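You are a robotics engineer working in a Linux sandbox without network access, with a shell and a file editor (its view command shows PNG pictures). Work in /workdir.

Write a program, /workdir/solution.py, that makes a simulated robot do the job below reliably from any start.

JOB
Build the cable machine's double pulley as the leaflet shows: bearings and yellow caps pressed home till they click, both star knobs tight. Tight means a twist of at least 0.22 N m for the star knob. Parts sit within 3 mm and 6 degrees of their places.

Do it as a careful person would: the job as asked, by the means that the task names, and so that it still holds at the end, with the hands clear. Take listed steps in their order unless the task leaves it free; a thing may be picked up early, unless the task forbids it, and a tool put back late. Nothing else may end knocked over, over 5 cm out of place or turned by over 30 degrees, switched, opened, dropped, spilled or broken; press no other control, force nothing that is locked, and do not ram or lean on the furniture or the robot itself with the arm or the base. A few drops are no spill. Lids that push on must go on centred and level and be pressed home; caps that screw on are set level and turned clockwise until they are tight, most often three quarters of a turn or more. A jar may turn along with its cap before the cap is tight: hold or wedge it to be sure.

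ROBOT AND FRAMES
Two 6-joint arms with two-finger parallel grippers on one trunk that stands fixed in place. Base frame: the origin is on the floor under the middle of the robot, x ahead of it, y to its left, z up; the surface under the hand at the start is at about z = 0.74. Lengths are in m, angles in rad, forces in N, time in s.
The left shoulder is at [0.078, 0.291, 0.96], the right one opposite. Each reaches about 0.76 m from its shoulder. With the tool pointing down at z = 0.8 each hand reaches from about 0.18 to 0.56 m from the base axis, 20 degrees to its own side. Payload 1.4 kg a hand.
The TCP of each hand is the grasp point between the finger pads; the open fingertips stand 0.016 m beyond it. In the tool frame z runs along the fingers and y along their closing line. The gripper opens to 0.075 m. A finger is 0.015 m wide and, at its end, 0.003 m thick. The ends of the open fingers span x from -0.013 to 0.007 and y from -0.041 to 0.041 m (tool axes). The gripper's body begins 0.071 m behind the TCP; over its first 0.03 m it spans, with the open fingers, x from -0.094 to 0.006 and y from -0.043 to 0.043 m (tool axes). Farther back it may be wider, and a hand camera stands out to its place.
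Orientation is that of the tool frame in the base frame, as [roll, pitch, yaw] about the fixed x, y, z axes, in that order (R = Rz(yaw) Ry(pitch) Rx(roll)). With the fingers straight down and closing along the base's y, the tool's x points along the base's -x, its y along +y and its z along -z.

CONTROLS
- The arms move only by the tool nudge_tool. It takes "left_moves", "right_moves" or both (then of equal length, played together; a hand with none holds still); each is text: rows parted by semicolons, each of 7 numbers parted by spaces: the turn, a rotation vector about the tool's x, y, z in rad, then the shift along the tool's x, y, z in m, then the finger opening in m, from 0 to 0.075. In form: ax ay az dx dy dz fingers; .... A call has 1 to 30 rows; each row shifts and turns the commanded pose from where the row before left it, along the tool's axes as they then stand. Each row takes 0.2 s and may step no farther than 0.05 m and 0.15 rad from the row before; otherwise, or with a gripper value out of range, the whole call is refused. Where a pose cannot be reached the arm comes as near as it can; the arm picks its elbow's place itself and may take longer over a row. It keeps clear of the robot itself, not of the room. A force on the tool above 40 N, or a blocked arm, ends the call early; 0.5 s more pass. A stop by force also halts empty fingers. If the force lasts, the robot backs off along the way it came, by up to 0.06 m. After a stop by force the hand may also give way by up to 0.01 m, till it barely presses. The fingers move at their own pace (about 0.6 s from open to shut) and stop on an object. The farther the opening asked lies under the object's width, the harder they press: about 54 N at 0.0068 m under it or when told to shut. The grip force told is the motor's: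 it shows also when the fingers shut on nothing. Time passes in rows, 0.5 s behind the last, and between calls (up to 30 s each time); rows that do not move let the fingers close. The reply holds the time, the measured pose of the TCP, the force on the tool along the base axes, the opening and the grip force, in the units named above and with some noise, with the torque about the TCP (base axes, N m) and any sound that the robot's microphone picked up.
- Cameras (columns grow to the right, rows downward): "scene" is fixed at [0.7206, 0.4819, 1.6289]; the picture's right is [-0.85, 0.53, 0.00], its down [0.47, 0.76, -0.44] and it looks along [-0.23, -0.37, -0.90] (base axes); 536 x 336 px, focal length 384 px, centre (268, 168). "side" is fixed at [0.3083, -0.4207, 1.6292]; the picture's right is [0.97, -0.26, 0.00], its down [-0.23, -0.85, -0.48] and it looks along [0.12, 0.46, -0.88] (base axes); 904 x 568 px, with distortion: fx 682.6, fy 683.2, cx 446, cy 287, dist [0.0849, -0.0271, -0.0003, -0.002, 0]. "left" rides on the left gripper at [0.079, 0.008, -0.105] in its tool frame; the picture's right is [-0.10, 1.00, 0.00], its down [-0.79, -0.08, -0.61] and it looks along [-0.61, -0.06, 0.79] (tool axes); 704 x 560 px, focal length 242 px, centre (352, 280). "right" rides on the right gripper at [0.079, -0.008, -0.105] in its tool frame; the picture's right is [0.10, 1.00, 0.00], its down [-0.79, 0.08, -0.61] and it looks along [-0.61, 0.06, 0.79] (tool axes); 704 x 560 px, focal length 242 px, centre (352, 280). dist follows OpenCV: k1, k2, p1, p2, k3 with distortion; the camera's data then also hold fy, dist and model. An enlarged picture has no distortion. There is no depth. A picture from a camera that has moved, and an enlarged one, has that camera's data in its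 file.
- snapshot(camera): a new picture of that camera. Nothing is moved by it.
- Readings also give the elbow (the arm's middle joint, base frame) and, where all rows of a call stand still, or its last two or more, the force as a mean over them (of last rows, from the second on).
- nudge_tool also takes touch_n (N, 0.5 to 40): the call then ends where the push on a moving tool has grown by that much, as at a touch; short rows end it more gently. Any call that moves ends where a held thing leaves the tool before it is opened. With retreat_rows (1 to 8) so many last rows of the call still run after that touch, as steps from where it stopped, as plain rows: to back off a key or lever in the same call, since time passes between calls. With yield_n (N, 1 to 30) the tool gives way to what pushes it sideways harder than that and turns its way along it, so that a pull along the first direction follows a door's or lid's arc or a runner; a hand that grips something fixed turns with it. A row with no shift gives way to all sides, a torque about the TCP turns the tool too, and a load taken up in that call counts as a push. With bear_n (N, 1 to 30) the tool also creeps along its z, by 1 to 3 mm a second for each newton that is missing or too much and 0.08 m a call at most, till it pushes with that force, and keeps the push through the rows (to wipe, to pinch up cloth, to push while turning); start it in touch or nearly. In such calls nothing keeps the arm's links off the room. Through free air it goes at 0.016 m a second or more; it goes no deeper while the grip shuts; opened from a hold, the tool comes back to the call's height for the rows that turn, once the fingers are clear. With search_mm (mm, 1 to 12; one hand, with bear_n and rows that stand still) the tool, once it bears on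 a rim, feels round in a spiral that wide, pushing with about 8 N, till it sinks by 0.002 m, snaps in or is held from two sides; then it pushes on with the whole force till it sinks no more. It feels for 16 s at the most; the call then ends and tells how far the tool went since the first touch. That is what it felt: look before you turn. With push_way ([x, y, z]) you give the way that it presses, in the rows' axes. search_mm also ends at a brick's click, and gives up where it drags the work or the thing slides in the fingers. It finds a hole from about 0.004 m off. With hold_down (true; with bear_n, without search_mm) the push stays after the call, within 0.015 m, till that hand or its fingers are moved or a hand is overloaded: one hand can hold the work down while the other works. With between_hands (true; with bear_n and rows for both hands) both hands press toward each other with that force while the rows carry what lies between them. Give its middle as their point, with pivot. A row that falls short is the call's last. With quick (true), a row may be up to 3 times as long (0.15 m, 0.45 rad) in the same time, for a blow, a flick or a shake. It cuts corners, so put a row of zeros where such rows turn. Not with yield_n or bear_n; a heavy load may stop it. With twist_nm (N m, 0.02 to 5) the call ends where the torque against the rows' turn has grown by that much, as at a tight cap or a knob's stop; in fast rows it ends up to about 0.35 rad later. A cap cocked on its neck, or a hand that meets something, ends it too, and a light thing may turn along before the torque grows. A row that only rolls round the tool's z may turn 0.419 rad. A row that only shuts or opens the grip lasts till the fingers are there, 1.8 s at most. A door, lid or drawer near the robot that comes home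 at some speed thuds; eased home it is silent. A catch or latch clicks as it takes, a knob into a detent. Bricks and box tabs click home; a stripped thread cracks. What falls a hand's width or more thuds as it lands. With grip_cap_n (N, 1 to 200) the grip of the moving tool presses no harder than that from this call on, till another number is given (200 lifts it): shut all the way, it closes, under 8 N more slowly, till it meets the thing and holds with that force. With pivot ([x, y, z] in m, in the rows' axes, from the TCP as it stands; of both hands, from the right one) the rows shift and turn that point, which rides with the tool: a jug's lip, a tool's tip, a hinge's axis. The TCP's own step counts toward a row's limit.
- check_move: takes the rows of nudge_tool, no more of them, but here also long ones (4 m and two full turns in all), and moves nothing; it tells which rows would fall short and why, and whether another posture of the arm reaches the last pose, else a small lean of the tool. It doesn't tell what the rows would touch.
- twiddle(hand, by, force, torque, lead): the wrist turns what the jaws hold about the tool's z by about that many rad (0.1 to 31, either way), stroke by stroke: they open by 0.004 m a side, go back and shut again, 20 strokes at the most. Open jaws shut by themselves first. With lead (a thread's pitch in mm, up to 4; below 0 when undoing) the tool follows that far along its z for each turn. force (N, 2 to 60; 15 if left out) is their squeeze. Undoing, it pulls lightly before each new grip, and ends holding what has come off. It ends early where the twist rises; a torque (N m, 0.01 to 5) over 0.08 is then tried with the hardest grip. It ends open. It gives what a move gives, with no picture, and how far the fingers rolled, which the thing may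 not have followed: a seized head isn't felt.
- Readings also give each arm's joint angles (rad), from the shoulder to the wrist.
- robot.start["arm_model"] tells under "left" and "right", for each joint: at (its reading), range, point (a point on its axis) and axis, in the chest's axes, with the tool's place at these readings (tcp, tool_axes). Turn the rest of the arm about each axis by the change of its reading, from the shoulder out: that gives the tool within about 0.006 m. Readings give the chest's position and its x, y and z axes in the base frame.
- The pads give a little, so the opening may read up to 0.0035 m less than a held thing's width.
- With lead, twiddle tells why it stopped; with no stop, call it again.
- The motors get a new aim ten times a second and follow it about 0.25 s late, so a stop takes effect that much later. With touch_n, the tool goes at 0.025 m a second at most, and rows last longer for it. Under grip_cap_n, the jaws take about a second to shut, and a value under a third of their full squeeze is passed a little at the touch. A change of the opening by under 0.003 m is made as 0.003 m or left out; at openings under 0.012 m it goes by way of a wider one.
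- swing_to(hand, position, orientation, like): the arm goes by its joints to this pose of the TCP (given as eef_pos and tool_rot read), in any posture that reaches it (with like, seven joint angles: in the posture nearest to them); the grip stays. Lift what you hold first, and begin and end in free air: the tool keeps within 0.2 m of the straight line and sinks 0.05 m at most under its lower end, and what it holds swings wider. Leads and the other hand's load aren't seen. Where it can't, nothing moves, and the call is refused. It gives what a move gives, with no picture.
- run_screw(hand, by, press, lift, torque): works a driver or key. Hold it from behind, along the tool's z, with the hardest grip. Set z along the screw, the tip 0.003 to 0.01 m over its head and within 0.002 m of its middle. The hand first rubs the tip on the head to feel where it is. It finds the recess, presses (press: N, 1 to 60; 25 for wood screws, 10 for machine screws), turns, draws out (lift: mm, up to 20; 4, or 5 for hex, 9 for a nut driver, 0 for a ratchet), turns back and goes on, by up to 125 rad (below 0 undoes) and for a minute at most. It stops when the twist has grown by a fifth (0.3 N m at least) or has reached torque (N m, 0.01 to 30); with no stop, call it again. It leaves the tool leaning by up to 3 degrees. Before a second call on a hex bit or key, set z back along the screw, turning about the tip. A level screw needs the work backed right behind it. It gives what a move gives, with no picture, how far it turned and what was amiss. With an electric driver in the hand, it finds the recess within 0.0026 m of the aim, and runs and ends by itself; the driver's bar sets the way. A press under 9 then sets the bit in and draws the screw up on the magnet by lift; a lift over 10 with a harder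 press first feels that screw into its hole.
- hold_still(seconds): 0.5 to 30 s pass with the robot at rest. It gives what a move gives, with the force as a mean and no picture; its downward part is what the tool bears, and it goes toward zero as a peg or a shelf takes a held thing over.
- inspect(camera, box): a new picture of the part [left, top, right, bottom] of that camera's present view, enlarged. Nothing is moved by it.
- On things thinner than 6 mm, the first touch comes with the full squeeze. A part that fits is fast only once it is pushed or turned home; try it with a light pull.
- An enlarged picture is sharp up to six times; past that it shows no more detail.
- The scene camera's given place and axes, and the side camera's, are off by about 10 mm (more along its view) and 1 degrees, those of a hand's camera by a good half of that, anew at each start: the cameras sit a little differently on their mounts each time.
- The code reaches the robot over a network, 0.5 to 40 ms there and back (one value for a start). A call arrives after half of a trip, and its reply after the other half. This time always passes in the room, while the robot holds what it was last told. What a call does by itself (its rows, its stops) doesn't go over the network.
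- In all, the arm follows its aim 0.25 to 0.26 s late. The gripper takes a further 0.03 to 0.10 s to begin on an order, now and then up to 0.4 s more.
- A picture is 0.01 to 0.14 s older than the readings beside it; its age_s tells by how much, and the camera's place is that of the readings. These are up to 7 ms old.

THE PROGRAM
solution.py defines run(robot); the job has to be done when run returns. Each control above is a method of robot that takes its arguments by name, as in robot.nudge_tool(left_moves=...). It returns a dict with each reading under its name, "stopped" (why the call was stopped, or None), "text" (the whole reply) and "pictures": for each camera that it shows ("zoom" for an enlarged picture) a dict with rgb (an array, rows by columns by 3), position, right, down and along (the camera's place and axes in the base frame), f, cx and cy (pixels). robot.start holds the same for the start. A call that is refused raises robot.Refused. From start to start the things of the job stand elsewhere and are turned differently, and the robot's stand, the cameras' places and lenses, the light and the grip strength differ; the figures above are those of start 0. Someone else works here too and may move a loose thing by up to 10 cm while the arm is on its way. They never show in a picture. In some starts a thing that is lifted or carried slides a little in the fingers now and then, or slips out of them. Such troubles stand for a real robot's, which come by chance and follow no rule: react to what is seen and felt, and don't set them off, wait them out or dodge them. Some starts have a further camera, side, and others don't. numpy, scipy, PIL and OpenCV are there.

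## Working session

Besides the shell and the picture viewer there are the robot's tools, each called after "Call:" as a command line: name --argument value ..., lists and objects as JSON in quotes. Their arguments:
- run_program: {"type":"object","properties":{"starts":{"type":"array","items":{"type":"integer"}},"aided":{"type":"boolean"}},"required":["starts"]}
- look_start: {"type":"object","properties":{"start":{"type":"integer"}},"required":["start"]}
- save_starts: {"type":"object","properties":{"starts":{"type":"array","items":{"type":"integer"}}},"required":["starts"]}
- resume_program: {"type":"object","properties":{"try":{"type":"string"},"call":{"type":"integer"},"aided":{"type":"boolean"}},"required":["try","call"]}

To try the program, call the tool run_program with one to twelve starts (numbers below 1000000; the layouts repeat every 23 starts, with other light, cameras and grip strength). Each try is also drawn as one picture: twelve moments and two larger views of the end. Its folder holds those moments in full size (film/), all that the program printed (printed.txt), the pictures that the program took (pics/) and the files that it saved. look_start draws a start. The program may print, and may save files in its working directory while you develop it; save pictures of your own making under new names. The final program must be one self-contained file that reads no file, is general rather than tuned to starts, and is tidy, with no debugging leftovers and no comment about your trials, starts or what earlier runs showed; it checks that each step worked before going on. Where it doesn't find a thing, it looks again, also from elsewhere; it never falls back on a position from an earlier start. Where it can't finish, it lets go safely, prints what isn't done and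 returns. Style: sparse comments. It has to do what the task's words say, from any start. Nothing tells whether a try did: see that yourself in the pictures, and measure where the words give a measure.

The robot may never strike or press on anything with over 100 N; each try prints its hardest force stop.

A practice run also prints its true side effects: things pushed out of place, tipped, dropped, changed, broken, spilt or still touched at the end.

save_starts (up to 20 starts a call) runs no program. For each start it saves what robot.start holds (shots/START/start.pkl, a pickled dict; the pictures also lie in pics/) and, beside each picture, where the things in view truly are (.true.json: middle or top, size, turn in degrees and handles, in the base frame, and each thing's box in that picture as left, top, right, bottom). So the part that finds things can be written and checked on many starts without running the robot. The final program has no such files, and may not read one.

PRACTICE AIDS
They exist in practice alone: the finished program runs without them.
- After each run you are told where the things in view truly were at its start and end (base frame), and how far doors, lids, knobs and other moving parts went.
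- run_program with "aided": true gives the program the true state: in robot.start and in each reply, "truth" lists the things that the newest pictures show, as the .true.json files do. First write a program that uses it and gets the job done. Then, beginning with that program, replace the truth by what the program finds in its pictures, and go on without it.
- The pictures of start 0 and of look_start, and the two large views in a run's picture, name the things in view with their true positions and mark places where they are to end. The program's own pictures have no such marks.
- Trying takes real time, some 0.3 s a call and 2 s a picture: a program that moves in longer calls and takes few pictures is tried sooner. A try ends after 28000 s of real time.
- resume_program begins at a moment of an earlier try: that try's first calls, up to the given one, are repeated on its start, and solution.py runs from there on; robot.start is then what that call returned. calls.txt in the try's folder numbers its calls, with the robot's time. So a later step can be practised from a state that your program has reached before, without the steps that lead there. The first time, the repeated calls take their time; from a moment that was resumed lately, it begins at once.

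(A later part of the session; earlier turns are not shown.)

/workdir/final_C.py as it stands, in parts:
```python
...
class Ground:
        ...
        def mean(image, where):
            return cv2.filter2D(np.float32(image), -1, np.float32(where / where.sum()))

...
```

Call:
run_program --starts '[714,715,716,718,721,723,725,727,729,730,733,735]'

```text
start 714: the program ran to its end; ended at 2341 s after 1414 calls; force stops 0; side effects: none; picture: runs/045_start714/film.png
truly, at the start (base frame, m): axle plate middle [0.305, 0.154, 0.77], turned 178.0 degrees; axle spacer middle [0.563, 0.169, 0.744], turned -130.0 degrees; axle spacer middle [0.496, 0.255, 0.744], turned 34.0 degrees; cable sheave middle [0.506, 0.431, 0.749], turned -72.0 degrees; axle spacer middle [0.355, 0.387, 0.744], turned 74.0 degrees; axle spacer middle [0.529, 0.318, 0.744], turned 135.0 degrees; cable sheave middle [0.509, 0.574, 0.749], turned -6.0 degrees; guard sleeve middle [0.631, -0.084, 0.757], turned -28.0 degrees; guard sleeve middle [0.544, 0.031, 0.757], turned 89.0 degrees; guard sleeve middle [0.361, -0.01, 0.757], turned -132.0 degrees; cover plate middle [0.66, 0.109, 0.756], turned -89.0 degrees; ball bearing middle [0.48, 0.099, 0.744], turned 116.0 degrees; star knob middle [0.536, -0.292, 0.752], turned -17.0 degrees; ball bearing middle [0.571, 0.236, 0.744], turned 155.0 degrees; star knob middle [0.523, -0.052, 0.752], turned -84.0 degrees; post cap middle [0.565, -0.141, 0.747], turned -1.0 degrees
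truly, at the end (base frame, m): axle plate middle [0.317, 0.076, 0.77], turned -106.0 degrees; axle spacer middle [0.305, 0.036, 0.749], turned 141.0 degrees; axle spacer middle [0.328, 0.115, 0.749], turned -72.0 degrees; cable sheave middle [0.327, 0.115, 0.762], turned 169.0 degrees; axle spacer middle [0.306, 0.036, 0.775], turned -45.0 degrees; axle spacer middle [0.327, 0.115, 0.775], turned 27.0 degrees; cable sheave middle [0.305, 0.036, 0.762], turned -141.0 degrees; guard sleeve middle [0.339, 0.154, 0.762], turned 30.0 degrees; guard sleeve middle [0.316, 0.075, 0.762], turned 133.0 degrees; guard sleeve middle [0.295, -0.003, 0.762], turned -102.0 degrees; cover plate middle [0.317, 0.076, 0.782], turned 75.0 degrees; ball bearing middle [0.305, 0.036, 0.766], turned 141.0 degrees; star knob middle [0.306, 0.036, 0.796], turned 50.0 degrees; ball bearing middle [0.327, 0.115, 0.766], turned 51.0 degrees; star knob middle [0.328, 0.115, 0.796], turned -62.0 degrees; post cap middle [0.295, -0.002, 0.792], turned 59.0 degrees
The double pulley is built.

start 715: the program ran to its end; ended at 2328 s after 1402 calls; force stops 0; side effects: none; picture: runs/045_start715/film.png
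truly, at the start (base frame, m): axle plate middle [0.486, 0.064, 0.77], turned -86.0 degrees; axle spacer middle [0.567, 0.224, 0.744], turned -60.0 degrees; axle spacer middle [0.364, 0.057, 0.744], turned 26.0 degrees; cable sheave middle [0.562, 0.31, 0.749], turned 54.0 degrees; axle spacer middle [0.276, 0.228, 0.744], turned 98.0 degrees; axle spacer middle [0.49, 0.188, 0.744], turned 20.0 degrees; cable sheave middle [0.54, 0.462, 0.749], turned -61.0 degrees; guard sleeve middle [0.573, -0.106, 0.757], turned -168.0 degrees; guard sleeve middle [0.381, -0.185, 0.757], turned 97.0 degrees; guard sleeve middle [0.622, -0.207, 0.757], turned 51.0 degrees; cover plate middle [0.646, 0.083, 0.756], turned -92.0 degrees; ball bearing middle [0.379, 0.139, 0.744], turned 17.0 degrees; star knob middle [0.349, -0.009, 0.752], turned -15.0 degrees; ball bearing middle [0.648, 0.268, 0.744], turned 4.0 degrees; star knob middle [0.645, -0.274, 0.752], turned -174.0 degrees; post cap middle [0.671, -0.151, 0.747], turned -162.0 degrees
truly, at the end (base frame, m): axle plate middle [0.281, 0.058, 0.77], turned -107.0 degrees; axle spacer middle [0.293, 0.096, 0.775], turned -151.0 degrees; axle spacer middle [0.294, 0.097, 0.749], turned 39.0 degrees; cable sheave middle [0.269, 0.019, 0.762], turned -51.0 degrees; axle spacer middle [0.269, 0.019, 0.775], turned 95.0 degrees; axle spacer middle [0.268, 0.019, 0.749], turned -71.0 degrees; cable sheave middle [0.293, 0.096, 0.762], turned -164.0 degrees; guard sleeve middle [0.281, 0.057, 0.762], turned -111.0 degrees; guard sleeve middle [0.306, 0.135, 0.762], turned 154.0 degrees; guard sleeve middle [0.257, -0.02, 0.762], turned 109.0 degrees; cover plate middle [0.28, 0.057, 0.782], turned 73.0 degrees; ball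 bearing middle [0.293, 0.096, 0.766], turned 33.0 degrees; star knob middle [0.293, 0.097, 0.796], turned -120.0 degrees; ball bearing middle [0.269, 0.019, 0.766], turned -105.0 degrees; star knob middle [0.269, 0.019, 0.796], turned -79.0 degrees; post cap middle [0.257, -0.02, 0.792], turned -105.0 degrees
Setback: the sheave is not where it was
The double pulley is built.

start 716: the program ran to its end; ended at 2235 s after 1314 calls; force stops 0; side effects: none; picture: runs/045_start716/film.png
truly, at the start (base frame, m): axle plate middle [0.377, 0.177, 0.77], turned 62.0 degrees; axle spacer middle [0.44, 0.053, 0.744], turned 150.0 degrees; axle spacer middle [0.428, 0.323, 0.744], turned -22.0 degrees; cable sheave middle [0.505, 0.33, 0.749], turned -175.0 degrees; axle spacer middle [0.532, 0.152, 0.744], turned -145.0 degrees; axle spacer middle [0.668, 0.288, 0.744], turned 179.0 degrees; cable sheave middle [0.694, 0.452, 0.749], turned 73.0 degrees; guard sleeve middle [0.392, 0.037, 0.757], turned -28.0 degrees; guard sleeve middle [0.666, -0.251, 0.757], turned -94.0 degrees; guard sleeve middle [0.628, -0.077, 0.757], turned -123.0 degrees; cover plate middle [0.621, 0.088, 0.756], turned -91.0 degrees; ball bearing middle [0.507, 0.259, 0.744], turned -72.0 degrees; star knob middle [0.404, -0.211, 0.752], turned 88.0 degrees; ball bearing middle [0.525, 0.5, 0.744], turned 103.0 degrees; star knob middle [0.529, 0.085, 0.752], turned 43.0 degrees; post cap middle [0.571, -0.178, 0.747], turned 42.0 degrees
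truly, at the end (base frame, m): axle plate middle [0.308, -0.006, 0.77], turned 73.0 degrees; axle spacer middle [0.296, -0.044, 0.749], turned 179.0 degrees; axle spacer middle [0.32, 0.033, 0.749], turned -126.0 degrees; cable sheave middle [0.296, -0.045, 0.762], turned 79.0 degrees; axle spacer middle [0.296, -0.045, 0.775], turned 122.0 degrees; axle spacer middle [0.321, 0.033, 0.775], turned 74.0 degrees; cable sheave middle [0.32, 0.033, 0.762], turned -53.0 degrees; guard sleeve middle [0.284, -0.083, 0.762], turned -91.0 degrees; guard sleeve middle [0.332, 0.071, 0.762], turned -24.0 degrees; guard sleeve middle [0.308, -0.006, 0.762], turned -80.0 degrees; cover plate middle [0.308, -0.006, 0.782], turned 73.0 degrees; ball bearing middle [0.296, -0.045, 0.766], turned -178.0 degrees; star knob middle [0.296, -0.045, 0.796], turned 156.0 degrees; ball bearing middle [0.32, 0.033, 0.766], turned -21.0 degrees; star knob middle [0.32, 0.033, 0.796], turned -47.0 degrees; post cap middle [0.284, -0.083, 0.792], turned 103.0 degrees
The double pulley is built.

start 718: the program ran to its end; ended at 2134 s after 1299 calls; force stops 0; side effects: none; picture: runs/045_start718/film.png
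truly, at the start (base frame, m): axle plate middle [0.337, 0.344, 0.77], turned -134.0 degrees; axle spacer middle [0.536, 0.272, 0.744], turned 87.0 degrees; axle spacer middle [0.242, 0.698, 0.744], turned 122.0 degrees; cable sheave middle [0.204, 0.56, 0.749], turned 171.0 degrees; axle spacer middle [0.42, 0.728, 0.744], turned 137.0 degrees; axle spacer middle [0.128, 0.68, 0.744], turned 179.0 degrees; cable sheave middle [0.426, 0.587, 0.749], turned -44.0 degrees; guard sleeve middle [0.459, 0.063, 0.757], turned 177.0 degrees; guard sleeve middle [0.623, 0.313, 0.757], turned 155.0 degrees; guard sleeve middle [0.654, 0.291, 0.757], turned 110.0 degrees; cover plate middle [0.514, 0.459, 0.756], turned -42.0 degrees; ball bearing middle [0.481, 0.292, 0.744], turned -171.0 degrees; star knob middle [0.343, 0.117, 0.752], turned -109.0 degrees; ball bearing middle [0.217, 0.335, 0.744], turned 96.0 degrees; star knob middle [0.5, 0.364, 0.752], turned -29.0 degrees; post cap middle [0.584, 0.157, 0.747], turned -90.0 degrees
truly, at the end (base frame, m): axle plate middle [0.407, 0.372, 0.77], turned -92.0 degrees; axle spacer middle [0.406, 0.332, 0.749], turned 177.0 degrees; axle spacer middle [0.405, 0.332, 0.775], turned 150.0 degrees; cable sheave middle [0.409, 0.414, 0.762], turned -130.0 degrees; axle spacer middle [0.408, 0.414, 0.775], turned -136.0 degrees; axle spacer middle [0.409, 0.414, 0.749], turned -168.0 degrees; cable sheave middle [0.406, 0.331, 0.762], turned 0.0 degrees; guard sleeve middle [0.405, 0.292, 0.762], turned 114.0 degrees; guard sleeve middle [0.407, 0.372, 0.762], turned -116.0 degrees; guard sleeve middle [0.41, 0.453, 0.762], turned -163.0 degrees; cover plate middle [0.407, 0.372, 0.782], turned 88.0 degrees; ball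 bearing middle [0.406, 0.331, 0.766], turned -79.0 degrees; star knob middle [0.408, 0.413, 0.796], turned -48.0 degrees; ball bearing middle [0.409, 0.414, 0.766], turned 140.0 degrees; star knob middle [0.406, 0.331, 0.796], turned 61.0 degrees; post cap middle [0.404, 0.291, 0.792], turned 13.0 degrees
The double pulley is built.

start 721: the program ran to its end; ended at 2103 s after 1259 calls; force stops 0; side effects: none; picture: runs/045_start721/film.png
truly, at the start (base frame, m): axle plate middle [0.419, 0.024, 0.77], turned -8.0 degrees; axle spacer middle [0.67, 0.101, 0.744], turned 64.0 degrees; axle spacer middle [0.447, -0.133, 0.744], turned 18.0 degrees; cable sheave middle [0.596, 0.258, 0.749], turned -137.0 degrees; axle spacer middle [0.256, 0.233, 0.744], turned 96.0 degrees; axle spacer middle [0.467, 0.099, 0.744], turned -174.0 degrees; cable sheave middle [0.485, 0.191, 0.749], turned -77.0 degrees; guard sleeve middle [0.622, -0.26, 0.757], turned 143.0 degrees; guard sleeve middle [0.526, -0.409, 0.757], turned -18.0 degrees; guard sleeve middle [0.61, 0.156, 0.757], turned -56.0 degrees; cover plate middle [0.623, -0.03, 0.756], turned -90.0 degrees; ball bearing middle [0.558, -0.051, 0.744], turned -13.0 degrees; star knob middle [0.452, -0.214, 0.752], turned 158.0 degrees; ball bearing middle [0.533, 0.411, 0.744], turned -122.0 degrees; star knob middle [0.393, -0.291, 0.752], turned 38.0 degrees; post cap middle [0.538, -0.213, 0.747], turned 165.0 degrees
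truly, at the end (base frame, m): axle plate middle [0.418, 0.025, 0.77], turned -9.0 degrees; axle spacer middle [0.459, 0.019, 0.775], turned 69.0 degrees; axle spacer middle [0.459, 0.019, 0.749], turned -22.0 degrees; cable sheave middle [0.459, 0.019, 0.762], turned -146.0 degrees; axle spacer middle [0.378, 0.032, 0.775], turned 11.0 degrees; axle spacer middle [0.378, 0.032, 0.749], turned -154.0 degrees; cable sheave middle [0.378, 0.033, 0.762], turned -72.0 degrees; guard sleeve middle [0.499, 0.013, 0.762], turned 133.0 degrees; guard sleeve middle [0.418, 0.025, 0.762], turned -13.0 degrees; guard sleeve middle [0.339, 0.039, 0.762], turned -58.0 degrees; cover plate middle [0.419, 0.025, 0.782], turned -9.0 degrees; ball bearing middle [0.459, 0.019, 0.766], turned -37.0 degrees; star knob middle [0.378, 0.032, 0.796], turned 130.0 degrees; ball bearing middle [0.378, 0.033, 0.766], turned -148.0 degrees; star knob middle [0.459, 0.019, 0.796], turned -9.0 degrees; post cap middle [0.339, 0.038, 0.792], turned 140.0 degrees
The double pulley is built.

start 723: the program ran to its end; ended at 2211 s after 1315 calls; force stops 0; side effects: none; picture: runs/045_start723/film.png
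truly, at the start (base frame, m): axle plate middle [0.539, 0.242, 0.77], turned -98.0 degrees; axle spacer middle [0.579, 0.387, 0.744], turned -141.0 degrees; axle spacer middle [0.446, 0.391, 0.744], turned 169.0 degrees; cable sheave middle [0.48, 0.518, 0.749], turned -33.0 degrees; axle spacer middle [0.401, 0.37, 0.744], turned 139.0 degrees; axle spacer middle [0.702, 0.372, 0.744], turned -47.0 degrees; cable sheave middle [0.611, 0.552, 0.749], turned 72.0 degrees; guard sleeve middle [0.671, -0.185, 0.757], turned 26.0 degrees; guard sleeve middle [0.64, -0.039, 0.757], turned 28.0 degrees; guard sleeve middle [0.466, -0.222, 0.757], turned 143.0 degrees; cover plate middle [0.665, 0.217, 0.756], turned -85.0 degrees; ball bearing middle [0.524, 0.017, 0.744], turned 86.0 degrees; star knob middle [0.463, -0.111, 0.752], turned 165.0 degrees; ball bearing middle [0.355, 0.205, 0.744], turned 144.0 degrees; star knob middle [0.623, 0.024, 0.752], turned 175.0 degrees; post cap middle [0.429, 0.025, 0.747], turned 114.0 degrees
truly, at the end (base frame, m): axle plate middle [0.341, 0.002, 0.77], turned -76.0 degrees; axle spacer middle [0.351, -0.038, 0.775], turned 143.0 degrees; axle spacer middle [0.35, -0.037, 0.749], turned 77.0 degrees; cable sheave middle [0.351, -0.038, 0.762], turned -140.0 degrees; axle spacer middle [0.33, 0.041, 0.749], turned 44.0 degrees; axle spacer middle [0.331, 0.042, 0.775], turned -122.0 degrees; cable sheave middle [0.331, 0.042, 0.762], turned -35.0 degrees; guard sleeve middle [0.321, 0.08, 0.762], turned 130.0 degrees; guard sleeve middle [0.34, 0.002, 0.762], turned 118.0 degrees; guard sleeve middle [0.361, -0.076, 0.762], turned -127.0 degrees; cover plate middle [0.34, 0.002, 0.782], turned 104.0 degrees; ball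 bearing middle [0.351, -0.038, 0.766], turned 39.0 degrees; star knob middle [0.351, -0.038, 0.796], turned 141.0 degrees; ball bearing middle [0.331, 0.042, 0.766], turned 83.0 degrees; star knob middle [0.331, 0.042, 0.796], turned 88.0 degrees; post cap middle [0.361, -0.076, 0.792], turned 83.0 degrees
The double pulley is built.

start 725: the program ran to its end; ended at 2311 s after 1393 calls; force stops 0; side effects: none; picture: runs/045_start725/film.png
truly, at the start (base frame, m): axle plate middle [0.521, 0.101, 0.77], turned -69.0 degrees; axle spacer middle [0.34, 0.101, 0.744], turned 95.0 degrees; axle spacer middle [0.44, 0.434, 0.744], turned -27.0 degrees; cable sheave middle [0.277, 0.288, 0.749], turned 78.0 degrees; axle spacer middle [0.452, 0.307, 0.744], turned -45.0 degrees; axle spacer middle [0.589, 0.274, 0.744], turned 127.0 degrees; cable sheave middle [0.409, 0.226, 0.749], turned -77.0 degrees; guard sleeve middle [0.675, -0.171, 0.757], turned -90.0 degrees; guard sleeve middle [0.616, -0.084, 0.757], turned 116.0 degrees; guard sleeve middle [0.678, -0.056, 0.757], turned 112.0 degrees; cover plate middle [0.652, 0.079, 0.756], turned -95.0 degrees; ball bearing middle [0.406, 0.118, 0.744], turned 28.0 degrees; star knob middle [0.379, -0.307, 0.752], turned -35.0 degrees; ball bearing middle [0.498, 0.372, 0.744], turned -136.0 degrees; star knob middle [0.363, 0.005, 0.752], turned -144.0 degrees; post cap middle [0.416, -0.11, 0.747], turned -70.0 degrees
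truly, at the end (base frame, m): axle plate middle [0.291, 0.003, 0.77], turned -92.0 degrees; axle spacer middle [0.29, -0.038, 0.775], turned 136.0 degrees; axle spacer middle [0.292, 0.043, 0.775], turned -148.0 degrees; cable sheave middle [0.29, -0.038, 0.762], turned 61.0 degrees; axle spacer middle [0.289, -0.039, 0.749], turned -136.0 degrees; axle spacer middle [0.292, 0.043, 0.749], turned 34.0 degrees; cable sheave middle [0.292, 0.044, 0.762], turned -154.0 degrees; guard sleeve middle [0.287, -0.078, 0.762], turned -16.0 degrees; guard sleeve middle [0.294, 0.083, 0.762], turned 173.0 degrees; guard sleeve middle [0.29, 0.003, 0.762], turned 169.0 degrees; cover plate middle [0.291, 0.002, 0.782], turned 88.0 degrees; ball bearing middle [0.29, -0.038, 0.766], turned -34.0 degrees; star knob middle [0.292, 0.044, 0.796], turned 14.0 degrees; ball bearing middle [0.292, 0.044, 0.766], turned 116.0 degrees; star knob middle [0.289, -0.038, 0.796], turned -62.0 degrees; post cap middle [0.294, 0.084, 0.792], turned -12.0 degrees
The double pulley is built.

start 727: the program ran to its end; ended at 2266 s after 1341 calls; force stops 0; side effects: none; picture: runs/045_start727/film.png
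truly, at the start (base frame, m): axle plate middle [0.337, 0.059, 0.77], turned -43.0 degrees; axle spacer middle [0.466, 0.031, 0.744], turned 71.0 degrees; axle spacer middle [0.599, 0.365, 0.744], turned 62.0 degrees; cable sheave middle [0.394, 0.242, 0.749], turned -153.0 degrees; axle spacer middle [0.499, 0.299, 0.744], turned -5.0 degrees; axle spacer middle [0.572, 0.034, 0.744], turned 91.0 degrees; cable sheave middle [0.441, 0.356, 0.749], turned 98.0 degrees; guard sleeve middle [0.51, -0.304, 0.757], turned 13.0 degrees; guard sleeve middle [0.512, 0.155, 0.757], turned -109.0 degrees; guard sleeve middle [0.306, -0.299, 0.757], turned -10.0 degrees; cover plate middle [0.653, -0.001, 0.756], turned -90.0 degrees; ball bearing middle [0.573, 0.187, 0.744], turned 30.0 degrees; star knob middle [0.342, -0.09, 0.752], turned 54.0 degrees; ball bearing middle [0.642, 0.191, 0.744], turned -90.0 degrees; star knob middle [0.496, -0.081, 0.752], turned 10.0 degrees; post cap middle [0.579, -0.138, 0.747], turned -103.0 degrees
truly, at the end (base frame, m): axle plate middle [0.283, 0.009, 0.77], turned -106.0 degrees; axle spacer middle [0.295, 0.048, 0.749], turned 99.0 degrees; axle spacer middle [0.294, 0.048, 0.775], turned -60.0 degrees; cable sheave middle [0.272, -0.031, 0.762], turned 116.0 degrees; axle spacer middle [0.272, -0.031, 0.749], turned -114.0 degrees; axle spacer middle [0.272, -0.031, 0.775], turned 16.0 degrees; cable sheave middle [0.294, 0.048, 0.762], turned -23.0 degrees; guard sleeve middle [0.306, 0.087, 0.762], turned 88.0 degrees; guard sleeve middle [0.283, 0.009, 0.762], turned 160.0 degrees; guard sleeve middle [0.26, -0.07, 0.762], turned 19.0 degrees; cover plate middle [0.283, 0.008, 0.782], turned -106.0 degrees; ball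 bearing middle [0.294, 0.048, 0.766], turned -61.0 degrees; star knob middle [0.271, -0.031, 0.796], turned 72.0 degrees; ball bearing middle [0.272, -0.031, 0.766], turned -165.0 degrees; star knob middle [0.294, 0.048, 0.796], turned 34.0 degrees; post cap middle [0.283, 0.009, 0.792], turned -43.0 degrees
The double pulley is built.

start 729: the program ran to its end; ended at 2550 s after 1526 calls; force stops 0; side effects: none; picture: runs/045_start729/film.png
truly, at the start (base frame, m): axle plate middle [0.479, -0.1, 0.77], turned -87.0 degrees; axle spacer middle [0.639, 0.138, 0.744], turned 73.0 degrees; axle spacer middle [0.43, 0.102, 0.744], turned -12.0 degrees; cable sheave middle [0.387, 0.256, 0.749], turned 129.0 degrees; axle spacer middle [0.498, 0.069, 0.744], turned 146.0 degrees; axle spacer middle [0.666, -0.112, 0.744], turned -124.0 degrees; cable sheave middle [0.55, 0.138, 0.749], turned 14.0 degrees; guard sleeve middle [0.686, 0.097, 0.757], turned 101.0 degrees; guard sleeve middle [0.358, 0.019, 0.757], turned 65.0 degrees; guard sleeve middle [0.548, -0.245, 0.757], turned 129.0 degrees; cover plate middle [0.601, -0.008, 0.756], turned -91.0 degrees; ball bearing middle [0.643, 0.357, 0.744], turned 10.0 degrees; star knob middle [0.509, -0.484, 0.752], turned 46.0 degrees; ball bearing middle [0.363, 0.076, 0.744], turned -61.0 degrees; star knob middle [0.285, -0.091, 0.752], turned 65.0 degrees; post cap middle [0.654, -0.26, 0.747], turned 128.0 degrees
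truly, at the end (base frame, m): axle plate middle [0.292, 0.052, 0.77], turned -90.0 degrees; axle spacer middle [0.291, 0.093, 0.775], turned -1.0 degrees; axle spacer middle [0.292, 0.093, 0.749], turned 33.0 degrees; cable sheave middle [0.291, 0.011, 0.762], turned 38.0 degrees; axle spacer middle [0.292, 0.011, 0.749], turned 85.0 degrees; axle spacer middle [0.292, 0.011, 0.775], turned -35.0 degrees; cable sheave middle [0.291, 0.093, 0.762], turned -61.0 degrees; guard sleeve middle [0.292, -0.029, 0.762], turned 26.0 degrees; guard sleeve middle [0.292, 0.133, 0.762], turned 109.0 degrees; guard sleeve middle [0.291, 0.052, 0.762], turned -138.0 degrees; cover plate middle [0.292, 0.053, 0.782], turned -90.0 degrees; ball bearing middle [0.291, 0.011, 0.766], turned -82.0 degrees; star knob middle [0.292, 0.093, 0.796], turned 171.0 degrees; ball bearing middle [0.291, 0.093, 0.766], turned -41.0 degrees; star knob middle [0.292, 0.011, 0.796], turned 27.0 degrees; post cap middle [0.292, -0.029, 0.792], turned -144.0 degrees
Setback: stopped in row 7 (left hand): the held thing left the tool; the commanded pose is now the measured one
Setback: stopped in row 7 (left hand): the held thing left the tool; the commanded pose is now the measured one
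The double pulley is built.

start 730: the program ran to its end; ended at 2245 s after 1330 calls; force stops 0; side effects: none; picture: runs/045_start730/film.png
truly, at the start (base frame, m): axle plate middle [0.531, 0.046, 0.77], turned -96.0 degrees; axle spacer middle [0.64, 0.249, 0.744], turned -149.0 degrees; axle spacer middle [0.641, 0.343, 0.744], turned -154.0 degrees; cable sheave middle [0.46, 0.342, 0.749], turned 153.0 degrees; axle spacer middle [0.351, 0.157, 0.744], turned -158.0 degrees; axle spacer middle [0.683, 0.051, 0.744], turned 23.0 degrees; cable sheave middle [0.547, 0.341, 0.749], turned 169.0 degrees; guard sleeve middle [0.532, 0.185, 0.757], turned 79.0 degrees; guard sleeve middle [0.311, -0.011, 0.757], turned -110.0 degrees; guard sleeve middle [0.635, -0.191, 0.757], turned 37.0 degrees; cover plate middle [0.623, 0.07, 0.756], turned -90.0 degrees; ball bearing middle [0.428, 0.215, 0.744], turned -151.0 degrees; star knob middle [0.632, -0.09, 0.752], turned 34.0 degrees; ball bearing middle [0.368, 0.096, 0.744], turned -120.0 degrees; star knob middle [0.283, -0.083, 0.752], turned -10.0 degrees; post cap middle [0.438, -0.169, 0.747], turned -69.0 degrees
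truly, at the end (base frame, m): axle plate middle [0.382, 0.006, 0.77], turned -125.0 degrees; axle spacer middle [0.359, -0.027, 0.775], turned 86.0 degrees; axle spacer middle [0.405, 0.04, 0.749], turned 79.0 degrees; cable sheave middle [0.406, 0.04, 0.762], turned 88.0 degrees; axle spacer middle [0.359, -0.027, 0.749], turned -164.0 degrees; axle spacer middle [0.406, 0.04, 0.775], turned -103.0 degrees; cable sheave middle [0.359, -0.027, 0.762], turned -160.0 degrees; guard sleeve middle [0.336, -0.06, 0.762], turned -30.0 degrees; guard sleeve middle [0.382, 0.006, 0.762], turned 170.0 degrees; guard sleeve middle [0.429, 0.073, 0.762], turned 77.0 degrees; cover plate middle [0.382, 0.006, 0.782], turned 55.0 degrees; ball bearing middle [0.359, -0.027, 0.766], turned 99.0 degrees; star knob middle [0.406, 0.04, 0.796], turned 37.0 degrees; ball bearing middle [0.406, 0.04, 0.766], turned 144.0 degrees; star knob middle [0.359, -0.027, 0.796], turned -29.0 degrees; post cap middle [0.336, -0.06, 0.792], turned -26.0 degrees
Setback: the sheave is not seen in the hand
The double pulley is built.

start 733: the program ran to its end; ended at 2247 s after 1318 calls; force stops 1, the hardest at 40 N; side effects: none; picture: runs/045_start733/film.png
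truly, at the start (base frame, m): axle plate middle [0.357, 0.15, 0.77], turned -48.0 degrees; axle spacer middle [0.441, 0.32, 0.744], turned 121.0 degrees; axle spacer middle [0.476, 0.115, 0.744], turned 39.0 degrees; cable sheave middle [0.348, 0.364, 0.749], turned -124.0 degrees; axle spacer middle [0.683, 0.269, 0.744], turned 33.0 degrees; axle spacer middle [0.529, 0.178, 0.744], turned -30.0 degrees; cable sheave middle [0.574, 0.388, 0.749], turned 99.0 degrees; guard sleeve middle [0.27, -0.192, 0.757], turned 113.0 degrees; guard sleeve middle [0.384, -0.057, 0.757], turned -146.0 degrees; guard sleeve middle [0.668, 0.042, 0.757], turned 23.0 degrees; cover plate middle [0.605, 0.099, 0.756], turned -88.0 degrees; ball bearing middle [0.426, 0.455, 0.744], turned -118.0 degrees; star knob middle [0.544, -0.158, 0.752], turned 132.0 degrees; ball bearing middle [0.627, 0.553, 0.744], turned 127.0 degrees; star knob middle [0.619, -0.13, 0.752], turned -10.0 degrees; post cap middle [0.522, 0.127, 0.747], turned -126.0 degrees
truly, at the end (base frame, m): axle plate middle [0.31, 0.008, 0.77], turned -105.0 degrees; axle spacer middle [0.321, 0.047, 0.749], turned 14.0 degrees; axle spacer middle [0.32, 0.047, 0.775], turned -36.0 degrees; cable sheave middle [0.32, 0.048, 0.762], turned 116.0 degrees; axle spacer middle [0.299, -0.031, 0.775], turned -72.0 degrees; axle spacer middle [0.3, -0.032, 0.749], turned -120.0 degrees; cable sheave middle [0.299, -0.032, 0.762], turned -22.0 degrees; guard sleeve middle [0.31, 0.008, 0.762], turned 113.0 degrees; guard sleeve middle [0.331, 0.086, 0.762], turned -101.0 degrees; guard sleeve middle [0.289, -0.07, 0.762], turned -67.0 degrees; cover plate middle [0.31, 0.008, 0.782], turned 75.0 degrees; ball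 bearing middle [0.32, 0.048, 0.766], turned 111.0 degrees; star knob middle [0.321, 0.048, 0.796], turned 121.0 degrees; ball bearing middle [0.299, -0.032, 0.766], turned -7.0 degrees; star knob middle [0.299, -0.032, 0.796], turned 43.0 degrees; post cap middle [0.289, -0.07, 0.792], turned 147.0 degrees
Setback: stopped in row 8 (left hand): the held thing left the tool; the commanded pose is now the measured one
The double pulley is built.

start 735: the program ran to its end; ended at 2288 s after 1333 calls; force stops 0; side effects: none; picture: runs/045_start735/film.png
truly, at the start (base frame, m): axle plate middle [0.53, 0.05, 0.77], turned -90.0 degrees; axle spacer middle [0.574, 0.213, 0.744], turned -107.0 degrees; axle spacer middle [0.382, 0.389, 0.744], turned 118.0 degrees; cable sheave middle [0.252, 0.295, 0.749], turned 167.0 degrees; axle spacer middle [0.4, 0.151, 0.744], turned 35.0 degrees; axle spacer middle [0.662, 0.232, 0.744], turned -117.0 degrees; cable sheave middle [0.532, 0.313, 0.749], turned 67.0 degrees; guard sleeve middle [0.522, -0.09, 0.757], turned -118.0 degrees; guard sleeve middle [0.615, -0.246, 0.757], turned 106.0 degrees; guard sleeve middle [0.601, 0.108, 0.757], turned 132.0 degrees; cover plate middle [0.669, 0.088, 0.756], turned -89.0 degrees; ball bearing middle [0.588, -0.107, 0.744], turned -142.0 degrees; star knob middle [0.59, -0.355, 0.752], turned -119.0 degrees; ball bearing middle [0.516, 0.519, 0.744], turned -126.0 degrees; star knob middle [0.642, -0.193, 0.752], turned -127.0 degrees; post cap middle [0.475, 0.165, 0.747], turned 117.0 degrees
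truly, at the end (base frame, m): axle plate middle [0.309, 0.005, 0.77], turned -107.0 degrees; axle spacer middle [0.32, 0.045, 0.775], turned 147.0 degrees; axle spacer middle [0.321, 0.044, 0.749], turned -4.0 degrees; cable sheave middle [0.296, -0.033, 0.762], turned 98.0 degrees; axle spacer middle [0.297, -0.034, 0.749], turned -58.0 degrees; axle spacer middle [0.296, -0.033, 0.775], turned 143.0 degrees; cable sheave middle [0.32, 0.045, 0.762], turned -40.0 degrees; guard sleeve middle [0.332, 0.083, 0.762], turned -73.0 degrees; guard sleeve middle [0.308, 0.006, 0.762], turned 162.0 degrees; guard sleeve middle [0.286, -0.072, 0.762], turned 40.0 degrees; cover plate middle [0.309, 0.005, 0.782], turned 74.0 degrees; ball bearing middle [0.32, 0.045, 0.766], turned -88.0 degrees; star knob middle [0.321, 0.045, 0.796], turned -58.0 degrees; ball bearing middle [0.296, -0.033, 0.766], turned 103.0 degrees; star knob middle [0.297, -0.034, 0.796], turned -77.0 degrees; post cap middle [0.309, 0.005, 0.792], turned 25.0 degrees
Setback: stopped in row 9 (left hand): the held thing left the tool; the commanded pose is now the measured one
The double pulley is built.
```

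```bash
cd /workdir; ls runs/045_start733/film; python3 - <<'E'
import cv2,numpy as np,glob,json,os
P={714:(.317,.076),715:(.281,.058),716:(.308,-.006),718:(.407,.372),721:(.418,.025),723:(.341,.002),725:(.291,.003),727:(.283,.009),729:(.292,.052),730:(.382,.006),733:(.31,.008),735:(.309,.005)}
ims=[]
for s in P:
    f=cv2.imread(f'runs/045_start{s}/film.png')[600:1000,:640]
    m=(f[...,0]>200)&(f[...,2]>200)&(f[...,1]<80)
    ys,xs=np.nonzero(m);c=(float(xs.mean()),float(ys.mean()))
    im=cv2.resize(cv2.getRectSubPix(f,(150,130),c),None,fx=3,fy=3,interpolation=cv2.INTER_CUBIC)
    cv2.putText(im,str(s),(5,20),0,.7,(255,255,255),2);ims.append(im)
cv2.imwrite('/tmp/a.png',np.vstack([np.hstack(ims[i:i+4]) for i in (0,4,8)]))
E
grep -v "s nudge_tool$\|s inspect$\|s swing_to$" runs/045_start7*/calls.txt | head -20
```

```text
00_0s.png
01_69s.png
02_144s.png
03_228s.png
04_358s.png
05_517s.png
06_788s.png
07_1030s.png
08_1275s.png
09_1568s.png
10_1833s.png
11_2247s.png
```

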